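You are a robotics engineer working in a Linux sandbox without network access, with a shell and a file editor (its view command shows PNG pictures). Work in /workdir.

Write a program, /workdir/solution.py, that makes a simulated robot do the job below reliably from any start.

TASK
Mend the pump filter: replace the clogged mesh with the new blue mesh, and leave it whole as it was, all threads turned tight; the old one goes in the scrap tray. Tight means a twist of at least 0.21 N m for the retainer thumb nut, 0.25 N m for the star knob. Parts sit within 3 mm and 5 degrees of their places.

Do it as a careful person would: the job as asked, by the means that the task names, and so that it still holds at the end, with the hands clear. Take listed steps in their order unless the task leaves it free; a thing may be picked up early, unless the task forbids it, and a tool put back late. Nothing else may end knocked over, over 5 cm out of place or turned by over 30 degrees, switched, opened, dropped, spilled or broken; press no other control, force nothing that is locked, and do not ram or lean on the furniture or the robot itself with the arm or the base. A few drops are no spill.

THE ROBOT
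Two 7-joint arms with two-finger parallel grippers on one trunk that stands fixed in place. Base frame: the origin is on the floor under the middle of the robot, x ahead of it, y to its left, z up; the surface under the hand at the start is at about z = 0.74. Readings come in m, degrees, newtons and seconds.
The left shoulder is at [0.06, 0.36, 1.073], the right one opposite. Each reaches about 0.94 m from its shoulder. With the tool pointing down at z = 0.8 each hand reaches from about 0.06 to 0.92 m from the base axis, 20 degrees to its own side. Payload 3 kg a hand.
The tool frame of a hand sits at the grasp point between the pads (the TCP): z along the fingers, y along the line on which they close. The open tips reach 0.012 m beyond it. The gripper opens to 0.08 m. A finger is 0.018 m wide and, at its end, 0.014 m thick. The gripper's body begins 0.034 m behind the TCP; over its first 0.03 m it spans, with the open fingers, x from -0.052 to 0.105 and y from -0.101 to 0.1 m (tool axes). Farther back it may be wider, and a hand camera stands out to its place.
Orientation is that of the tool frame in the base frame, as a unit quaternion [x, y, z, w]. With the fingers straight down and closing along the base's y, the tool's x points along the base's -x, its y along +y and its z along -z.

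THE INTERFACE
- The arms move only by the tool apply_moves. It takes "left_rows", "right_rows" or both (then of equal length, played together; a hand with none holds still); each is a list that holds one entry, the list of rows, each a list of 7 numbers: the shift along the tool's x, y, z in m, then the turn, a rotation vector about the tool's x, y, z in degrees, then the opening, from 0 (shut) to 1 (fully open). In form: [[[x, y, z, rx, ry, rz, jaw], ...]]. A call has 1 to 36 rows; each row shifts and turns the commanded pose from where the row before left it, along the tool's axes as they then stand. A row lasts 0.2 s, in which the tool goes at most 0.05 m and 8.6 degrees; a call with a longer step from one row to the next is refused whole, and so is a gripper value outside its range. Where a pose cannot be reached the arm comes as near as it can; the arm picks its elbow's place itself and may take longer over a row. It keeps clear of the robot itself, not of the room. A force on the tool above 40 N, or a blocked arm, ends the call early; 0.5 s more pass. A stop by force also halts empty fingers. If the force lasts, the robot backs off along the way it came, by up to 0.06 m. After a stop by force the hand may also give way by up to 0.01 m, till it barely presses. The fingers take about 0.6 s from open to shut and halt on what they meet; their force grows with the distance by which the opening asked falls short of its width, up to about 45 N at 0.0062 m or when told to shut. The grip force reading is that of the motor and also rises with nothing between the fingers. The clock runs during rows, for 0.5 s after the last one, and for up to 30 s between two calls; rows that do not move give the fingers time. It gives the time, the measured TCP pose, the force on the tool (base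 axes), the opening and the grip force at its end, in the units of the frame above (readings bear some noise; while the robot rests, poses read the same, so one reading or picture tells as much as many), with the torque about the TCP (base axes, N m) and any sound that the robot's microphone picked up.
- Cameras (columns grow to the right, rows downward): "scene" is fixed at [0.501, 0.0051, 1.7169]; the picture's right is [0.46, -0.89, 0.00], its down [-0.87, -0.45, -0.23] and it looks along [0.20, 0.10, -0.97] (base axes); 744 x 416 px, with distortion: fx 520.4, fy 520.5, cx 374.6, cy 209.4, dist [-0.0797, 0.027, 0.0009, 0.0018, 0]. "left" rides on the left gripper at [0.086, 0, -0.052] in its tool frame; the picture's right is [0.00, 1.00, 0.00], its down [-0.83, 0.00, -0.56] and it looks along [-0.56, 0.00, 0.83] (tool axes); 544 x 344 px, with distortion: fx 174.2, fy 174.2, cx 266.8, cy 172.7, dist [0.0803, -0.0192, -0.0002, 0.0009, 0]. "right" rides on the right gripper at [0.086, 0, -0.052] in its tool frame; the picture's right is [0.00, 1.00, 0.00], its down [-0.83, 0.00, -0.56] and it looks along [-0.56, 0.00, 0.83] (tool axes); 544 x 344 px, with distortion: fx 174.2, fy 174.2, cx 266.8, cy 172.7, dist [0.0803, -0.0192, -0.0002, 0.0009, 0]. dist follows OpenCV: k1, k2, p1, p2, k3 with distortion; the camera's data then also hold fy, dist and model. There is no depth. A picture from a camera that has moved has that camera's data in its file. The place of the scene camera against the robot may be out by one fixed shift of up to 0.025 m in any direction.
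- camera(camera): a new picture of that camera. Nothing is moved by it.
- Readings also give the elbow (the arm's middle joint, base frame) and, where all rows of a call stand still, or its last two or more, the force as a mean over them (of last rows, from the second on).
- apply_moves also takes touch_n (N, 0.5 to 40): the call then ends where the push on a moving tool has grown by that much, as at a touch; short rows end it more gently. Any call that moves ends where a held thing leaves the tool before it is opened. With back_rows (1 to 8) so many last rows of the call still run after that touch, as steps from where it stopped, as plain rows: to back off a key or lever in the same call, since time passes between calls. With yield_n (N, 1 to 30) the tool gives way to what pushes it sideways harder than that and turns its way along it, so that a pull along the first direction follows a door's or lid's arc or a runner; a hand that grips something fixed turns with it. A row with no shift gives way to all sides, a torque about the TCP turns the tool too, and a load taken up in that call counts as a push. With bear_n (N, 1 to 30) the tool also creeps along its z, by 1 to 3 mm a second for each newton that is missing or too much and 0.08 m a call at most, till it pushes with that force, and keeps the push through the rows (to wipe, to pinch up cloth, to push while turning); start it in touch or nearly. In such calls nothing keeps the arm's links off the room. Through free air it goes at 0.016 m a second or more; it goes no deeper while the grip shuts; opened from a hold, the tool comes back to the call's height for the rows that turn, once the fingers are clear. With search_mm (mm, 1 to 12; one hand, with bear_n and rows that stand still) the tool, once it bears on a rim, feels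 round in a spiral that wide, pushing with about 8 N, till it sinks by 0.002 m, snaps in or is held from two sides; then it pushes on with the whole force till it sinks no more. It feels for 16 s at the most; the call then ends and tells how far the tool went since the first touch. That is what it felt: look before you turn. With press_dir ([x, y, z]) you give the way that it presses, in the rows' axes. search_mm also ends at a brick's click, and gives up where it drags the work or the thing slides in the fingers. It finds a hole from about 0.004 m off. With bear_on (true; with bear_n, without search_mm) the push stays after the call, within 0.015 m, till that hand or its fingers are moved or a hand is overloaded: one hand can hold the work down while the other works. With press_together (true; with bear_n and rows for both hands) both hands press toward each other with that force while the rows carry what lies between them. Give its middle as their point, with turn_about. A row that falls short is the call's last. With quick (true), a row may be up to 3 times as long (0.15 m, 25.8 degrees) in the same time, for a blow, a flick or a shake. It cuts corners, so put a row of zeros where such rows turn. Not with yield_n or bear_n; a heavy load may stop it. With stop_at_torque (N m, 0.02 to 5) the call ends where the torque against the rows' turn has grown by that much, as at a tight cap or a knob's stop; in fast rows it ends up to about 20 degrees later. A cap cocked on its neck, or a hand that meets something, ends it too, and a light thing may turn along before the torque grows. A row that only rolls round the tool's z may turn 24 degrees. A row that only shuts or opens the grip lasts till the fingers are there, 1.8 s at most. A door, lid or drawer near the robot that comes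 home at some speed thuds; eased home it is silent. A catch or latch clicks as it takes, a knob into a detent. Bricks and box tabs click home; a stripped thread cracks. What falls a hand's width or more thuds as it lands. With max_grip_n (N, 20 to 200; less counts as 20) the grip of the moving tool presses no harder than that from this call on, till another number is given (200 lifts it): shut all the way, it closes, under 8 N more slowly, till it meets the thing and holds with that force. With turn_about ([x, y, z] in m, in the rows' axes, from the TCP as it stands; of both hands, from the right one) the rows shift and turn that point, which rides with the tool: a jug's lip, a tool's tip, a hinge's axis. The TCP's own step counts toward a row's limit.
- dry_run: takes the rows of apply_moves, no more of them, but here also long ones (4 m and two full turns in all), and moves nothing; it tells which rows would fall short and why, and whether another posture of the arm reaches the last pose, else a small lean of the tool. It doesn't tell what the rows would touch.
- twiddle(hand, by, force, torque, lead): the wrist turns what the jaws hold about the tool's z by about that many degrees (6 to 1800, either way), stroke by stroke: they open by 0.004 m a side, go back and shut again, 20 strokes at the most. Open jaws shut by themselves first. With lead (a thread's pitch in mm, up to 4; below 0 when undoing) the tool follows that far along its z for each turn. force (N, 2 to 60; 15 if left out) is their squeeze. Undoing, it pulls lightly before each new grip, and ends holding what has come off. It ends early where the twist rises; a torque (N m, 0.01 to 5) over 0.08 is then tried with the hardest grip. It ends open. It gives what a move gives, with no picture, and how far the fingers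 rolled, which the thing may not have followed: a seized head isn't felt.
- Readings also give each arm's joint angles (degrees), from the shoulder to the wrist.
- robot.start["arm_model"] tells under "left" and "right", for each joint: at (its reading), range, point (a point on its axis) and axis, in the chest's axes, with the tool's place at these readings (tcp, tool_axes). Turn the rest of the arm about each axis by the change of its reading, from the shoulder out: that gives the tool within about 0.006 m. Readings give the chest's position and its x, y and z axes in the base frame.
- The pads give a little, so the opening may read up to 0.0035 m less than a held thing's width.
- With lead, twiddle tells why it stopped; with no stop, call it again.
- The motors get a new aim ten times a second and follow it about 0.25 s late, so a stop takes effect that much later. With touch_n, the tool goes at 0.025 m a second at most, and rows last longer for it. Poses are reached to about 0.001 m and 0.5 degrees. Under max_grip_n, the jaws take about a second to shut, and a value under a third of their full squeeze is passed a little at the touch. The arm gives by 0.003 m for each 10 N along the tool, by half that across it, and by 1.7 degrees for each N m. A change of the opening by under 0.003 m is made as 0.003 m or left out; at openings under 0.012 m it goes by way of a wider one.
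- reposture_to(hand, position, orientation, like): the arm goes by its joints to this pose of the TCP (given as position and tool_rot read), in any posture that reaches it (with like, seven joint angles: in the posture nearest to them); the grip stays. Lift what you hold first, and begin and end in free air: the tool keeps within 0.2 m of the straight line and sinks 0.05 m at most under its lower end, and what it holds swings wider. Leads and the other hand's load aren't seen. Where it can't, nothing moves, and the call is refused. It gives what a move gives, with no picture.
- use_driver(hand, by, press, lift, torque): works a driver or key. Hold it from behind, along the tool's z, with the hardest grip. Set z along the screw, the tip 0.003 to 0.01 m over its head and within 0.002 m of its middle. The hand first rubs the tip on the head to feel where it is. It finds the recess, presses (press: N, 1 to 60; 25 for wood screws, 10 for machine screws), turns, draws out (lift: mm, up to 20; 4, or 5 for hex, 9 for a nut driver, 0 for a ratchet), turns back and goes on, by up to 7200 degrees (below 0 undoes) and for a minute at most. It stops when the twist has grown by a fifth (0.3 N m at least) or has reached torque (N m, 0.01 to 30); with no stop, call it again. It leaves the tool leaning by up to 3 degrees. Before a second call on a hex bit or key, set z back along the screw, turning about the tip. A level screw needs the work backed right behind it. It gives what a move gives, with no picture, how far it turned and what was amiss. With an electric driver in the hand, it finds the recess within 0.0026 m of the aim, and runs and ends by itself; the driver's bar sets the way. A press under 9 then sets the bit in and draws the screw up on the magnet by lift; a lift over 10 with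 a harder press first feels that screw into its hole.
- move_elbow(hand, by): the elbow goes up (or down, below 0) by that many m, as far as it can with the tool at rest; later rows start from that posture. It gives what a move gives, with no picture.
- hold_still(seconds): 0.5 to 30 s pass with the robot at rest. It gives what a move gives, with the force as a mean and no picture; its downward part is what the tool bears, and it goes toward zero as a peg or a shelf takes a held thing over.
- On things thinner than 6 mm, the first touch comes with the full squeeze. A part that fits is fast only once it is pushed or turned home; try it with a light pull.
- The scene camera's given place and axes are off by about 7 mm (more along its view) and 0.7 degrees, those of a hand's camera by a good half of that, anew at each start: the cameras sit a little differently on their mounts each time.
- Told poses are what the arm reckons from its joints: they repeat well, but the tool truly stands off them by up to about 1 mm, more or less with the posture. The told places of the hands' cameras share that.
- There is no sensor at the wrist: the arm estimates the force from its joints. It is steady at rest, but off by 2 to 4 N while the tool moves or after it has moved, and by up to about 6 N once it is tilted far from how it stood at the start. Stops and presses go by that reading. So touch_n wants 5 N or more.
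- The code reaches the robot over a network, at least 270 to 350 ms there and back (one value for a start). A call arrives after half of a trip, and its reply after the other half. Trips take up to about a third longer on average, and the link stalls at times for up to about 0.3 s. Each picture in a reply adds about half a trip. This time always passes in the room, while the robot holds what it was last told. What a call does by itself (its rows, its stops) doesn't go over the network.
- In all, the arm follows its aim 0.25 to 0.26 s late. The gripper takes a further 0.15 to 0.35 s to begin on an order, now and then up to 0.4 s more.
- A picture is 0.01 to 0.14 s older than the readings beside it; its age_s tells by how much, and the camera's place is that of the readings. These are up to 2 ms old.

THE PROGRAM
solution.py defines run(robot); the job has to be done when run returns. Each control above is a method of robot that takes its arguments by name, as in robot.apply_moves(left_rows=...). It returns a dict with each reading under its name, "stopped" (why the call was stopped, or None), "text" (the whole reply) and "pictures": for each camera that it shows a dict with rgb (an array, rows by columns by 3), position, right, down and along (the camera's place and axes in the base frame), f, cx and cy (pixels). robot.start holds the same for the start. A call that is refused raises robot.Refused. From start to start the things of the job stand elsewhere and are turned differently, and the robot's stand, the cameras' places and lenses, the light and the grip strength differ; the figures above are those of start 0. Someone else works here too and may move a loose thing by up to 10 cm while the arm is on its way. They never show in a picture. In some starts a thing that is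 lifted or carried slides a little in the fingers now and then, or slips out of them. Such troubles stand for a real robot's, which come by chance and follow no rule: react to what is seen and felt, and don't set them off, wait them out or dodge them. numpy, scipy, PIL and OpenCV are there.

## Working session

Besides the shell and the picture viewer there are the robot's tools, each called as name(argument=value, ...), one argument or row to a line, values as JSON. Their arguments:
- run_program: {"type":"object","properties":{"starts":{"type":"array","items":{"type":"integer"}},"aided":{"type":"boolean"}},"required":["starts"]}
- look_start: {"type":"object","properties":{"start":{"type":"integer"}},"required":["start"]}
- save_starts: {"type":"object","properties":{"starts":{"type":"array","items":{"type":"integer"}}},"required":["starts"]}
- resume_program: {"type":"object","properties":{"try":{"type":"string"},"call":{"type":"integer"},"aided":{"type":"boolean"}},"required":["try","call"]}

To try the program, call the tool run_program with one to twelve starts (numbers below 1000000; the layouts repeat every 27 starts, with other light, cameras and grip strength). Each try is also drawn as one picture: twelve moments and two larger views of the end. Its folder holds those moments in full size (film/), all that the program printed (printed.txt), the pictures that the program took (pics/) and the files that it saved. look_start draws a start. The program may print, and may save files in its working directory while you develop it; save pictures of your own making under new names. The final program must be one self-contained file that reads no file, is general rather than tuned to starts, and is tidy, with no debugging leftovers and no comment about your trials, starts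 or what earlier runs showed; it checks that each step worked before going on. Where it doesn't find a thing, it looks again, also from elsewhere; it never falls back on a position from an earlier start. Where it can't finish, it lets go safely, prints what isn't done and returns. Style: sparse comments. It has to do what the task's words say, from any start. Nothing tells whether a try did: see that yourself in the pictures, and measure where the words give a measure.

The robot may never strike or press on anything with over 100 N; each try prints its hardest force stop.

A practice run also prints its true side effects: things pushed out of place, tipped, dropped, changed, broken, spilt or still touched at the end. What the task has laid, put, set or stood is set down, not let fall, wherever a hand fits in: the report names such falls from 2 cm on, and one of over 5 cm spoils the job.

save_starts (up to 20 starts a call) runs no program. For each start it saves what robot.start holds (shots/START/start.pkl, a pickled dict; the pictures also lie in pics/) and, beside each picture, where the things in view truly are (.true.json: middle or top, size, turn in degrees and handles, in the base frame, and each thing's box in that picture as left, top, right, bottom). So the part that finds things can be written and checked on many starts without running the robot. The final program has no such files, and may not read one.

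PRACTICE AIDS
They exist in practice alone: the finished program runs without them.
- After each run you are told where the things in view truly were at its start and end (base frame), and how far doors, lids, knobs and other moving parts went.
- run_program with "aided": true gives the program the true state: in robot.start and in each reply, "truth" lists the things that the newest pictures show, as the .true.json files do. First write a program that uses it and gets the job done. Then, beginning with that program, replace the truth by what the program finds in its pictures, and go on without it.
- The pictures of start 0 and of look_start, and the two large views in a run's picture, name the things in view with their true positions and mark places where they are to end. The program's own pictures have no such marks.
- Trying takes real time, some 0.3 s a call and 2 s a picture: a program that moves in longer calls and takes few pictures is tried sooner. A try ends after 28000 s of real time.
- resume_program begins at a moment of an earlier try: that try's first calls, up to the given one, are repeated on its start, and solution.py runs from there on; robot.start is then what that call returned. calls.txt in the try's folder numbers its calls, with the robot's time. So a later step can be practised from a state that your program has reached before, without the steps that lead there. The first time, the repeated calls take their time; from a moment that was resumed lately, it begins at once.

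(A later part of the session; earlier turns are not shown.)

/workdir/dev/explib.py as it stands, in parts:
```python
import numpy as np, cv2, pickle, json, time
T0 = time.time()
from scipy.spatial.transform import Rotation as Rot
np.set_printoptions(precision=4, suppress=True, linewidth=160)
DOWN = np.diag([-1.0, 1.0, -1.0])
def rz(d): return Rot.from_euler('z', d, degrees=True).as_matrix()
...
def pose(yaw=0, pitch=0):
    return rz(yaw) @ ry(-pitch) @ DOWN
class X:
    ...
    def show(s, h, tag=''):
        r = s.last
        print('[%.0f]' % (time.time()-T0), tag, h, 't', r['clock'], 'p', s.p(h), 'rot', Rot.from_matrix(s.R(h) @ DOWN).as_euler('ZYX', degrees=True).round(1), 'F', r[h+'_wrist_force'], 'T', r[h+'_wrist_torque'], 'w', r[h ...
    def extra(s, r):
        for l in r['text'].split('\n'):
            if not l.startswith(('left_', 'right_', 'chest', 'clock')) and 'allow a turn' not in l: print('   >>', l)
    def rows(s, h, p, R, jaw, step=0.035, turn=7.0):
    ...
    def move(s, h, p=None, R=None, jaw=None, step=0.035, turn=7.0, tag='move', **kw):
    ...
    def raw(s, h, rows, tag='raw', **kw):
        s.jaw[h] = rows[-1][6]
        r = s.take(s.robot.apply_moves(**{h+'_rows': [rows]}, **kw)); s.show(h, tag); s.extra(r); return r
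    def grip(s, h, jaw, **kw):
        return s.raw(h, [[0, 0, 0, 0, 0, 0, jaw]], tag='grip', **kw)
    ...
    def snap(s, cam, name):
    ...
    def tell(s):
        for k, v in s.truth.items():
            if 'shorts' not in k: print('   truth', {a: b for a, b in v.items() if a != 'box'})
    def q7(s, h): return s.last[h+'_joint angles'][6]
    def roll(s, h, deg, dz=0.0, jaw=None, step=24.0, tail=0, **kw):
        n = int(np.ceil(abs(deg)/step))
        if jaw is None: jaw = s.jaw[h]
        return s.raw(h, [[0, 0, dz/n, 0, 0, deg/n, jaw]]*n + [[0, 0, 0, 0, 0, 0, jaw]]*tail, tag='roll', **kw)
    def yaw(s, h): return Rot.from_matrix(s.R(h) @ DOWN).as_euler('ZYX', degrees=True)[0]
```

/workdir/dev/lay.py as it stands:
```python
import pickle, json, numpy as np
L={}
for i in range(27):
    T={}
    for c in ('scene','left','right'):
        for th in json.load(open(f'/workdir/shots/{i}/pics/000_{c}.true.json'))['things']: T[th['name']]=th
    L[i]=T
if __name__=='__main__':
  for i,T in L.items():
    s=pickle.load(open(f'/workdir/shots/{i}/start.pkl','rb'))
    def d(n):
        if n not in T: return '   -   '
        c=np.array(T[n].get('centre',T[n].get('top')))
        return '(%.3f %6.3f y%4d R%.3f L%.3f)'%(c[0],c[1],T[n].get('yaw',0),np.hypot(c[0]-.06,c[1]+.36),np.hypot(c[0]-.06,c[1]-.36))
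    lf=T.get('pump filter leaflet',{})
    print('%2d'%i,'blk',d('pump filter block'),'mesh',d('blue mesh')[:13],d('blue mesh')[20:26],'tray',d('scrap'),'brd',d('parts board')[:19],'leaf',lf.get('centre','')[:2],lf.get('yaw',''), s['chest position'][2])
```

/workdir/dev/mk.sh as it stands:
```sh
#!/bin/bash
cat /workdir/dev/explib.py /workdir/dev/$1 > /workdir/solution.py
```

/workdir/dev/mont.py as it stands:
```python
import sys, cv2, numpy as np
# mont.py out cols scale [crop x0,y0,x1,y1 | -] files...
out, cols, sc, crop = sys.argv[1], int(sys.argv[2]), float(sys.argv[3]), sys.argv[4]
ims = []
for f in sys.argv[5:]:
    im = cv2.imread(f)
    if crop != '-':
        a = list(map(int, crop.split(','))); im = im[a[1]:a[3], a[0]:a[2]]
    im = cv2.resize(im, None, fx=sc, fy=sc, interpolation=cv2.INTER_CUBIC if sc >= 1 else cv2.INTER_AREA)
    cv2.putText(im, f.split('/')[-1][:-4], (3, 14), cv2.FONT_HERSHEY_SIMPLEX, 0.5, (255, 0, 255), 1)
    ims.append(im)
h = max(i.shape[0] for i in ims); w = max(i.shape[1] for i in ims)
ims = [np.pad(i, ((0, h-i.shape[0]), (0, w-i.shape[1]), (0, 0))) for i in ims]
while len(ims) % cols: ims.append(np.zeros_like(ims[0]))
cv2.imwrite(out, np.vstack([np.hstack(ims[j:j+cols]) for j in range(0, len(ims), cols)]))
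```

View /workdir/tmp/a.png

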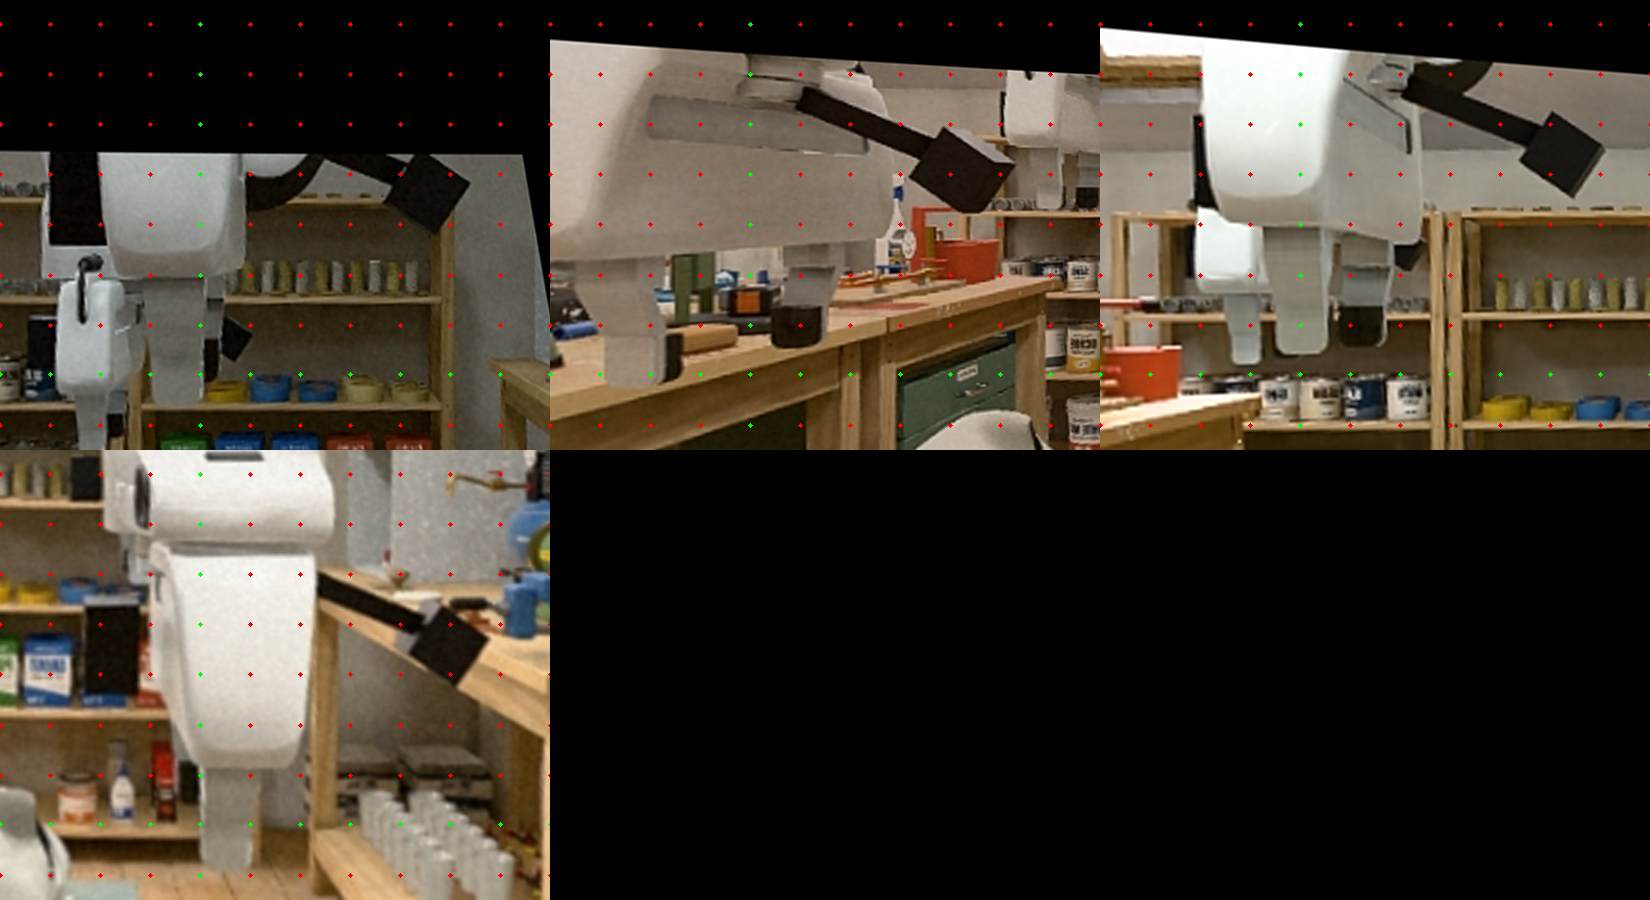

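```bash
cd /workdir/dev && python3 - <<'EOF'
s=open('explib.py').read()
s=s.replace("""        print('[%.0f]' % (time.time()-T0), tag, h, 't', r['clock']""","""        if 1: LOG('[%.0f]' % (time.time()-T0), tag, h, 't', r['clock']""")
s=s.replace("print('   >>', l)","LOG('   >>', l)")
s=s.replace("T0 = time.time()","T0 = time.time()\ndef LOG(*a):\n    with open('log.txt', 'a') as f: print(*a, file=f)")
s=s.replace("print('   truth', {a: b for a, b in v.items() if a != 'box'})","LOG('   truth', v['name'], v.get('centre'), v.get('yaw'), v.get('tilt'), v.get('foot_top_z'))")
s=s.replace("if 'shorts' not in k:","if any(w in k for w in ('mesh', 'retainer', 'bowl', 'knob', 'block')):")
open('explib.py','w').write(s)
EOF
cat > e4.py <<'EOF'
def rect_dist(d, yaw, x0, x1, y1):
    a = np.radians(yaw); u = -(d[0]*np.cos(a) + d[1]*np.sin(a)); v = -d[0]*np.sin(a) + d[1]*np.cos(a)
    return np.hypot(max(x0-u, u-x1, 0), max(abs(v)-y1, 0))
def clear(p, yaw, zt, obs):
    m = 1
    for o, r, top in obs:
        d = o - p
        m = min(m, rect_dist(d, yaw, -0.025, 0.025, 0.06) - r)
        if top > zt + 0.026: m = min(m, rect_dist(d, yaw, -0.035, 0.035, 0.105) - r, rect_dist(d, yaw, 0, 0.11, 0.02) - r)
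    return m
def run(robot):
    x = X(robot); h = 'right'
    c = np.array(x.truth['star knob']['centre'])[:2]
    def at(p, z): return [p[0], p[1], z]
    def shot(n): x.snap(h, n); x.tell()
    def yawto(y):
        d = (y - x.yaw(h) + 180) % 360 - 180
        if x.q7(h) - d > 110: d += 360
        if x.q7(h) - d < -205: d -= 360
        if abs(d) > 10: x.roll(h, -d)
    def go(p, z, yaw, **k): yawto(yaw); return x.move(h, at(p, z), pose(yaw), **k)
    x.grip(h, 0.0); x.snap(h, 'shut'); x.grip(h, 1.0)
    go(c + [-0.03, -0.12], 1.0, 0); shot('cal0')
    for i, y in enumerate((200, 110, 20, -70)):
        go(c, 0.95, y); shot(f'cal{i+1}')
    B = x.truth['parts board']; m = np.array(x.truth['blue mesh']['centre'])[:2]
    Rb = rz(B['yaw'])[:2, :2]; bc = np.array(B['centre'][:2])
    obs = [(c, 0.03, 0.9), (m, 0.02, 0.81)] + [(bc + Rb @ np.array(k), 0.015, 0.76) for k in ((0.075, 0.08), (-0.075, -0.08))]
    grid = [bc + Rb @ np.array([a, b]) for a in np.arange(-0.09, 0.091, 0.015) for b in np.arange(-0.10, 0.101, 0.02)]
    grid = [g for g in grid if np.hypot(g[0]-0.06, g[1]+0.36) < 0.76]
    spots = {}
    for name, zt, r, top in (('bowl', 0.838, 0.03, 0.85), ('knob', 0.763, 0.022, 0.77), ('nut', 0.761, 0.015, 0.765), ('ret', 0.763, 0.016, 0.76)):
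        best = max(((min(clear(g, y, zt, obs), 0.04) + (0.1*np.linalg.norm(g-m) if name == 'bowl' else 0) - abs(y)*1e-5, tuple(g), y) for g in grid for y in range(-60, 121, 15)))
        spots[name] = (np.array(best[1]), best[2]); obs.append((np.array(best[1]), r, top)); LOG(name, best)
    def undo(z, opening, first, name):
        go(c, 0.95, -70); x.roll(h, 100 - x.q7(h)); y0 = x.yaw(h)
        x.move(h, at(c, z + 0.02), pose(y0), jaw=opening); x.move(h, at(c, z), pose(y0), step=0.01)
        for i in range(14):
            rows = [[0]*7] + [[0, 0, -0.00083/13, 0, 0, -300/13, 0]]*13 + [[0]*7]
            back = [[0]*6 + [opening]] + [[0, 0, 0, 0, 0, 300/13, opening]]*13
            if i < first:
                x.raw(h, rows + back, max_grip_n=30)
            else:
                x.raw(h, rows, max_grip_n=30)
                r = x.move(h, x.p(h) + [0, 0, 0.006], step=0.003, touch_n=7)
                if not r['stopped']: break
                x.raw(h, back)
            z += 0.00083
            x.move(h, at(c, z), pose(y0))
        LOG(name, 'strokes', i+1); shot(name + '_free')
        x.move(h, at(c, 0.93), step=0.008, touch_n=12)
    def park(name, zhi, zt):
        p, y = spots[name]
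        x.move(h, at(c, zhi)); go(c, zhi, 0); shot(name + '_off')
        go(p, zhi, y); x.move(h, at(p, zt + 0.015)); x.move(h, at(p, zt - 0.01), step=0.005, touch_n=6)
        spots[name] = (p, y, x.p(h)[2]); shot(name + '_down')
        x.grip(h, 0.85); x.move(h, at(p, zt + 0.04)); shot(name + '_parked1'); x.move(h, at(p, zt + 0.10)); shot(name + '_parked2')
        x.move(h, at(p, 0.95), jaw=1.0)
    undo(0.895, 0.7, 6, 'knob'); park('knob', 0.95, 0.763)
    go(c, 0.95, 0); shot('bowl_on'); x.move(h, at(c, 0.872)); x.grip(h, 0.0, max_grip_n=30)
    x.move(h, at(c, 0.89), step=0.005, touch_n=20); park('bowl', 1.0, 0.838)
    go(c, 0.95, 0); shot('nut_on')
    undo(0.869, 0.55, 2, 'nut'); park('nut', 0.95, 0.762)
    go(c, 0.95, 0); shot('ret_on'); x.move(h, at(c, 0.875), jaw=0.6)
    x.move(h, at(c, 0.852), step=0.004, touch_n=6); LOG('palm touch', x.p(h))
    x.move(h, x.p(h) + [0, 0, 0.0015]); zr = x.p(h)[2]; shot('ret_at'); x.grip(h, 0.0, max_grip_n=25)
    x.move(h, at(c, 0.88), step=0.005, touch_n=15); shot('ret_up'); park('ret', 0.95, zr - 0.097)
    go(c, 0.95, 0); shot('old_on')
    hd = np.degrees(np.arctan2(c[1] + 0.36, c[0] - 0.06))
    def lean(hd): return pose(hd, 42) @ rz(180)
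    def tcp(p, z, R): return np.array(at(p, z)) - R @ np.array([0, 0, 0.003])
    yawto(hd + 180); R = lean(hd)
    x.move(h, tcp(c, 0.93, R), R, jaw=0.6); shot('old_lean1')
    x.move(h, tcp(c, 0.87, R), R); shot('old_lean2')
    x.move(h, tcp(c, 0.836, R), R, step=0.005, touch_n=6); shot('old_lean3'); x.grip(h, 0.0, max_grip_n=25)
    x.move(h, tcp(c, 0.86, R), R, step=0.005, touch_n=25); shot('old_lean4')
    x.move(h, tcp(c, 0.96, R), R, step=0.015); shot('old_lean5')
    x.move('left', x.p('left') + [-0.15, 0.15, 0.05])
    t = np.array(x.truth['scrap']['top'][:2]); hd = np.degrees(np.arctan2(t[1] + 0.36, t[0] - 0.06)); R = lean(hd)
    x.move(h, tcp(t, 0.96, R), R); x.move(h, tcp(t, 0.81, R), R); shot('old_tray')
    x.move(h, tcp(t, 0.785, R), R, step=0.005, touch_n=6); x.grip(h, 0.6); x.move(h, tcp(t, 0.95, R), R); shot('old_left')
    x.move(h, at(c, 0.96), pose(hd + 180), jaw=1.0); go(c, 0.95, 0); shot('bare0')
    x.move(h, at(c - [0.05, 0], 0.86)); shot('bare1'); x.move(h, at(c - [0.05, 0], 0.82), pose(0, 10)); shot('bare2')
    x.move(h, at(c - [0.05, 0], 0.95), pose(0))
    # blue mesh
    m = np.array(x.truth['blue mesh']['centre'])[:2]
    y = max(range(-60, 121, 15), key=lambda y: min(clear(m, y, 0.81, obs[:1] + obs[2:]), 0.04) - abs(y)*1e-5)
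    go(m, 0.95, y); x.move(h, at(m, 0.90)); shot('blue1'); x.move(h, at(m, 0.85)); shot('blue2')
    m = np.array(x.truth['blue mesh']['centre'])[:2]
    x.move(h, at(m, 0.8125), jaw=0.6, step=0.01); shot('blue3'); x.grip(h, 0.0, max_grip_n=25)
    x.move(h, at(m, 0.975)); shot('blue_held'); go(c, 0.975, 0); shot('blue_over')
    x.move(h, at(c, 0.88), step=0.01, touch_n=6); x.move(h, at(c, zr), step=0.004, touch_n=6); shot('blue_low')
    x.grip(h, 0.6); x.move(h, at(c, 0.92)); shot('blue_in')
    def fetch(name, zhi, jaw):
        p, y, z = spots[name]
        go(p, 0.95, y); x.move(h, at(p, z + 0.06), jaw=jaw); shot(name + '_again'); x.move(h, at(p, z)); x.grip(h, 0.0, max_grip_n=25)
        x.move(h, at(p, zhi)); go(c, zhi, 0); shot(name + '_over')
    fetch('ret', 0.93, 0.6)
    x.move(h, at(c, zr), step=0.004, touch_n=6); shot('ret_low'); x.grip(h, 0.6); x.move(h, at(c, 0.95)); shot('ret_in')
    fetch('nut', 0.93, 0.55); go(c, 0.93, 225)
    x.move(h, at(c, 0.86), step=0.004, touch_n=6); shot('nut_low')
    for i in range(3):
        x.raw(h, [[0]*7] + [[0, 0, 0, 0, 0, 20, 0]]*14 + [[0]*7], max_grip_n=25, bear_n=5, stop_at_torque=0.25); shot(f'nut_turn{i}')
        x.raw(h, [[0]*6 + [0.55]]); x.roll(h, -195 - x.q7(h)); x.move(h, at(c, x.p(h)[2]), pose(x.yaw(h)))
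EOF
./mk.sh e4.py
```

```text
(no output)
```

run_program(
  starts=[0,4,17,26],
  aided=true,
)

```text
start 0: the program ran to its end; ended at 474 s after 245 calls; force stops 1, the hardest at 59 N; side effects: none; picture: runs/006_start0/film.png
truly, at the start (base frame, m): pump filter block middle [0.72, -0.054, 0.817], turned -112.0 degrees; blue mesh middle [0.751, -0.234, 0.777], turned 110.0 degrees; filter bowl middle [0.72, -0.054, 0.83], turned -112.0 degrees; star knob middle [0.72, -0.054, 0.889], turned -112.0 degrees; scrap top [0.616, 0.223, 0.744], turned -82.0 degrees; scrap tray middle [0.616, 0.223, 0.752], turned -82.0 degrees; parts board middle [0.698, -0.339, 0.75], turned -92.0 degrees; white work shorts middle [0.694, 0.521, 0.773], its own corners (two of the hem, then the upper outer ends) [[0.648, 0.531, 0.741], [0.657, 0.402, 0.741], [0.761, 0.403, 0.746], [0.787, 0.551, 0.742]], the middle of its top edge [0.714, 0.445, 0.741], 18% lying open
truly, at the end (base frame, m): pump filter block middle [0.72, -0.054, 0.817], turned -112.0 degrees; blue mesh middle [0.72, -0.054, 0.816], turned 139.0 degrees; mesh retainer middle [0.72, -0.054, 0.85], turned -113.0 degrees; filter bowl middle [0.595, -0.425, 0.797], turned -112.0 degrees; retainer thumb nut middle [0.72, -0.054, 0.867], turned -100.0 degrees; star knob middle [0.799, -0.328, 0.757], turned 9.0 degrees; clogged mesh middle [0.615, 0.223, 0.773], turned -88.0 degrees; scrap top [0.616, 0.223, 0.744], turned -82.0 degrees; pump filter leaflet middle [0.986, -0.001, 0.873], turned -96.0 degrees; parts board middle [0.698, -0.339, 0.75], turned -92.0 degrees; scrap tray middle [0.616, 0.223, 0.752], turned -82.0 degrees; white work shorts middle [0.694, 0.521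, 0.773], its own corners (two of the hem, then the upper outer ends) [[0.648, 0.531, 0.741], [0.657, 0.402, 0.741], [0.761, 0.403, 0.746], [0.787, 0.551, 0.742]], the middle of its top edge [0.714, 0.445, 0.741], 18% lying open
truly, parts that move: battery pack A latch turns from 0 (shut) to 60 (open) degrees: 0 at the start, 0 to 0 on the way, 0 at the end

start 4: the program ran to its end; ended at 466 s after 243 calls; force stops 2, the hardest at 55 N; side effects: none; picture: runs/006_start4/film.png
truly, at the start (base frame, m): pump filter block middle [0.737, -0.12, 0.817], turned -63.0 degrees; blue mesh middle [0.803, -0.338, 0.777], turned -70.0 degrees; filter bowl middle [0.737, -0.12, 0.83], turned -63.0 degrees; star knob middle [0.737, -0.12, 0.889], turned -63.0 degrees; scrap top [0.76, 0.114, 0.744], turned -107.0 degrees; scrap tray middle [0.76, 0.114, 0.752], turned -107.0 degrees; parts board middle [0.78, -0.446, 0.75], turned -87.0 degrees
truly, at the end (base frame, m): pump filter block middle [0.737, -0.12, 0.817], turned -62.0 degrees; blue mesh middle [0.91, -0.263, 0.754], turned 69.0 degrees; mesh retainer middle [0.737, -0.12, 0.801], turned -68.0 degrees; filter bowl middle [0.816, -0.33, 0.773], turned -137.0 degrees; retainer thumb nut middle [0.737, -0.12, 0.866], turned 32.0 degrees; star knob middle [0.759, -0.533, 0.757], turned -21.0 degrees; clogged mesh middle [0.76, 0.114, 0.773], turned -46.0 degrees; scrap top [0.76, 0.114, 0.744], turned -107.0 degrees; scrap tray middle [0.76, 0.114, 0.752], turned -107.0 degrees; pump filter leaflet middle [1.014, -0.044, 0.873], turned -96.0 degrees; parts board middle [0.78, -0.446, 0.75], turned -87.0 degrees; folded work shorts middle [0.75, 0.219, 0.658], turned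 -89.0 degrees; folded work shorts middle [0.745, 0.213, 0.642], turned -91.0 degrees; wiper bar middle [0.695, 0.0, 0.476], turned -90.0 degrees; rail thumb nut middle [0.635, -0.143, 0.467], turned -90.0 degrees; rail thumb nut middle [0.635, -0.083, 0.467], turned -90.0 degrees
truly, parts that move: battery pack A latch turns from 0 (shut) to 60 (open) degrees: 0 at the start, 0 to 0 on the way, 0 at the end

start 17: the program ran to its end; ended at 449 s after 243 calls; force stops 1, the hardest at 46 N; side effects: none; picture: runs/006_start17/film.png
truly, at the start (base frame, m): pump filter block middle [0.69, -0.078, 0.817], turned -54.0 degrees; blue mesh middle [0.664, -0.235, 0.777], turned -29.0 degrees; filter bowl middle [0.69, -0.078, 0.83], turned -54.0 degrees; star knob middle [0.69, -0.078, 0.889], turned -54.0 degrees; scrap top [0.647, 0.219, 0.744], turned -101.0 degrees; scrap tray middle [0.647, 0.219, 0.752], turned -101.0 degrees; parts board middle [0.708, -0.363, 0.75], turned -96.0 degrees; white work shorts middle [0.694, 0.521, 0.773], its own corners (two of the hem, then the upper outer ends) [[0.648, 0.531, 0.741], [0.657, 0.402, 0.741], [0.761, 0.403, 0.746], [0.787, 0.551, 0.742]], the middle of its top edge [0.714, 0.445, 0.741], 18% lying open; folded work shorts middle [0.7, 0.319, 0.658], turned -89.0 degrees; folded work shorts middle [0.695, 0.313, 0.642], turned -91.0 degrees
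truly, at the end (base frame, m): pump filter block middle [0.69, -0.078, 0.817], turned -54.0 degrees; blue mesh middle [0.69, -0.078, 0.816], turned -89.0 degrees; mesh retainer middle [0.689, -0.077, 0.85], turned -54.0 degrees; filter bowl middle [0.698, -0.452, 0.797], turned -54.0 degrees; retainer thumb nut middle [0.69, -0.078, 0.867], turned -73.0 degrees; star knob middle [0.815, -0.299, 0.757], turned -33.0 degrees; clogged mesh middle [0.646, 0.22, 0.773], turned -32.0 degrees; scrap top [0.647, 0.219, 0.744], turned -101.0 degrees; pump filter leaflet middle [0.962, 0.022, 0.873], turned -90.0 degrees; parts board middle [0.708, -0.363, 0.75], turned -96.0 degrees; scrap tray middle [0.647, 0.219, 0.752], turned -101.0 degrees; keeper rail middle [0.678, -0.072, 0.472], turned -90.0 degrees; white work shorts middle [0.694, 0.521, 0.773], its own corners (two of the hem, then the upper outer ends) [[0.648, 0.531, 0.741], [0.657, 0.402, 0.741], [0.761, 0.403, 0.746], [0.787, 0.551, 0.742]], the middle of its top edge [0.714, 0.445, 0.741], 18% lying open; wiper bar middle [0.645, 0.101, 0.476], turned -90.0 degrees
truly, parts that move: battery pack A latch turns from 0 (shut) to 60 (open) degrees: 0 at the start, 0 to 0 on the way, 0 at the end

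start 26: the program ran to its end; ended at 458 s after 239 calls; force stops 1, the hardest at 60 N; side effects: none; picture: runs/006_start26/film.png
truly, at the start (base frame, m): pump filter block middle [0.708, -0.144, 0.817], turned -43.0 degrees; blue mesh middle [0.697, -0.296, 0.754], turned -4.0 degrees; filter bowl middle [0.708, -0.144, 0.83], turned -43.0 degrees; star knob middle [0.708, -0.144, 0.889], turned -43.0 degrees; scrap top [0.694, 0.112, 0.744], turned -81.0 degrees; parts board middle [0.713, -0.457, 0.75], turned -94.0 degrees; scrap tray middle [0.694, 0.112, 0.752], turned -81.0 degrees
truly, at the end (base frame, m): pump filter block middle [0.708, -0.144, 0.817], turned -43.0 degrees; blue mesh middle [0.697, -0.296, 0.754], turned -4.0 degrees; mesh retainer middle [0.707, -0.144, 0.801], turned -34.0 degrees; filter bowl middle [0.607, -0.539, 0.797], turned -43.0 degrees; retainer thumb nut middle [0.708, -0.144, 0.867], turned -16.0 degrees; star knob middle [0.817, -0.39, 0.757], turned -14.0 degrees; clogged mesh middle [0.695, 0.111, 0.773], turned -25.0 degrees; scrap top [0.694, 0.112, 0.744], turned -81.0 degrees; scrap tray middle [0.694, 0.112, 0.752], turned -81.0 degrees; pump filter leaflet middle [1.006, -0.276, 0.873], turned -93.0 degrees; parts board middle [0.713, -0.457, 0.75], turned -94.0 degrees; parts board middle [0.7, -0.172, 0.46], turned -90.0 degrees
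```

```bash
cd /workdir; python3 - <<'EOF'
import sys; sys.path.insert(0,'dev')
from lay import L
for i,T in L.items():
    m=T['blue mesh']
    if m['tilt'] or m['centre'][2]!=0.777: print(i,m)
EOF
cat > dev/lg.py <<'EOF'
import sys,re
# lg.py run from to [truth words]
ls=open(f'/workdir/runs/{sys.argv[1]}/log.txt').read().split('\n')
a,b=float(sys.argv[2]),float(sys.argv[3]); words=sys.argv[4:]; t=0; seen={}
for l in ls:
    m=re.search(r' t ([\d.]+) ',l)
    if m: t=float(m.group(1))
    if l.startswith('   truth'):
        k=l.split('[')[0]; new=seen.get(k)!=l; seen[k]=l
        if new and a<=t<=b and any(w in k for w in words): print(l)
        continue
    if a<=t<=b:
        l=re.sub(r' q \[.*?\]','',l); l=re.sub(r' stop .*','',l).replace('right ','')
        print(l[:170])
EOF
python3 dev/lg.py 006_start0 0 999 | grep -n -E "strokes|palm|>>" | cut -c1-150 | head -50
```

```text
21 {'name': 'blue mesh', 'centre': [0.559, -0.209, 0.769], 'size': [0.028, 0.028, 0.058], 'yaw': 136.0, 'tilt': 0, 'foot_top_z': [0.74, 0.798], 'box': [232, 26, 253, 50]}
26 {'name': 'blue mesh', 'centre': [0.697, -0.296, 0.754], 'size': [0.028, 0.028, 0.058], 'yaw': -4.0, 'tilt': 90, 'foot_top_z': [0.734, 0.773], 'box': [257, 146, 281, 159]}
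34:   >> stopped in row 3 (hand): the force on the tool changed by as much as was asked; the commanded pose now lies on the row's line, as far along a
39:knob strokes 8
48:   >> stopped in row 5 (hand): the force on the tool changed by as much as was asked; the commanded pose now lies on the row's line, as far along a
63:   >> stopped in row 5 (hand): the force on the tool changed by as much as was asked; the commanded pose now lies on the row's line, as far along a
80:   >> stopped in row 3 (hand): the force on the tool changed by as much as was asked; the commanded pose now lies on the row's line, as far along a
85:   >> stopped in row 3 (hand): the force on the tool changed by as much as was asked; the commanded pose now lies on the row's line, as far along a
90:   >> stopped in row 3 (hand): the force on the tool changed by as much as was asked; the commanded pose now lies on the row's line, as far along a
95:   >> stopped in row 3 (hand): the force on the tool changed by as much as was asked; the commanded pose now lies on the row's line, as far along a
100:   >> stopped in row 3 (hand): the force on the tool changed by as much as was asked; the commanded pose now lies on the row's line, as far along 
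105:nut strokes 8
114:   >> stopped in row 6 (hand): the force on the tool changed by as much as was asked; the commanded pose now lies on the row's line, as far along 
123:   >> stopped in row 6 (hand): the force on the tool changed by as much as was asked; the commanded pose now lies on the row's line, as far along 
124:palm touch [ 0.7201 -0.0532  0.8599]
134:   >> stopped in row 6 (hand): the force on the tool changed by as much as was asked; the commanded pose now lies on the row's line, as far along 
152:   >> stopped in row 6 (hand): the force on the tool changed by as much as was asked; the commanded pose now lies on the row's line, as far along 
160:   >> stops so far: 1, the hardest at 59 N
161:   >> stopped in row 2 (hand): the force on the tool passed its limit at 59 N (the readings are from after the stop); the commanded pose is now th
163:   >> stops so far: 1, the hardest at 59 N
165:   >> stops so far: 1, the hardest at 59 N
167:   >> stops so far: 1, the hardest at 59 N
169:   >> stops so far: 1, the hardest at 59 N
171:   >> stops so far: 1, the hardest at 59 N
173:   >> stops so far: 1, the hardest at 59 N
175:   >> stops so far: 1, the hardest at 59 N
177:   >> stops so far: 1, the hardest at 59 N
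179:   >> stops so far: 1, the hardest at 59 N
181:   >> stops so far: 1, the hardest at 59 N
183:   >> stops so far: 1, the hardest at 59 N
185:   >> stops so far: 1, the hardest at 59 N
187:   >> stops so far: 1, the hardest at 59 N
189:   >> stops so far: 1, the hardest at 59 N
191:   >> stops so far: 1, the hardest at 59 N
193:   >> stops so far: 1, the hardest at 59 N
195:   >> stops so far: 1, the hardest at 59 N
197:   >> stops so far: 1, the hardest at 59 N
199:   >> stops so far: 1, the hardest at 59 N
201:   >> stops so far: 1, the hardest at 59 N
203:   >> stops so far: 1, the hardest at 59 N
205:   >> stops so far: 1, the hardest at 59 N
207:   >> stops so far: 1, the hardest at 59 N
209:   >> stops so far: 1, the hardest at 59 N
211:   >> stops so far: 1, the hardest at 59 N
213:   >> stops so far: 1, the hardest at 59 N
215:   >> stops so far: 1, the hardest at 59 N
217:   >> stops so far: 1, the hardest at 59 N
219:   >> stops so far: 1, the hardest at 59 N
221:   >> stops so far: 1, the hardest at 59 N
223:   >> stops so far: 1, the hardest at 59 N
225:   >> stops so far: 1, the hardest at 59 N
227:   >> stops so far: 1, the hardest at 59 N
```

```bash
cd /workdir/runs; python3 /workdir/dev/mont.py /workdir/tmp/a.png 3 2.2 150,70,390,300 006_start0/x_{nut_on,nut_free,nut_off,ret_on,old_on,bare0}.png; python3 /workdir/dev/mont.py /workdir/tmp/b.png 3 2.2 150,70,390,300 006_start0/x_{bare1,bare2,old_lean1,old_lean3,old_lean5,blue_in}.png
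```

```text
(no output)
```

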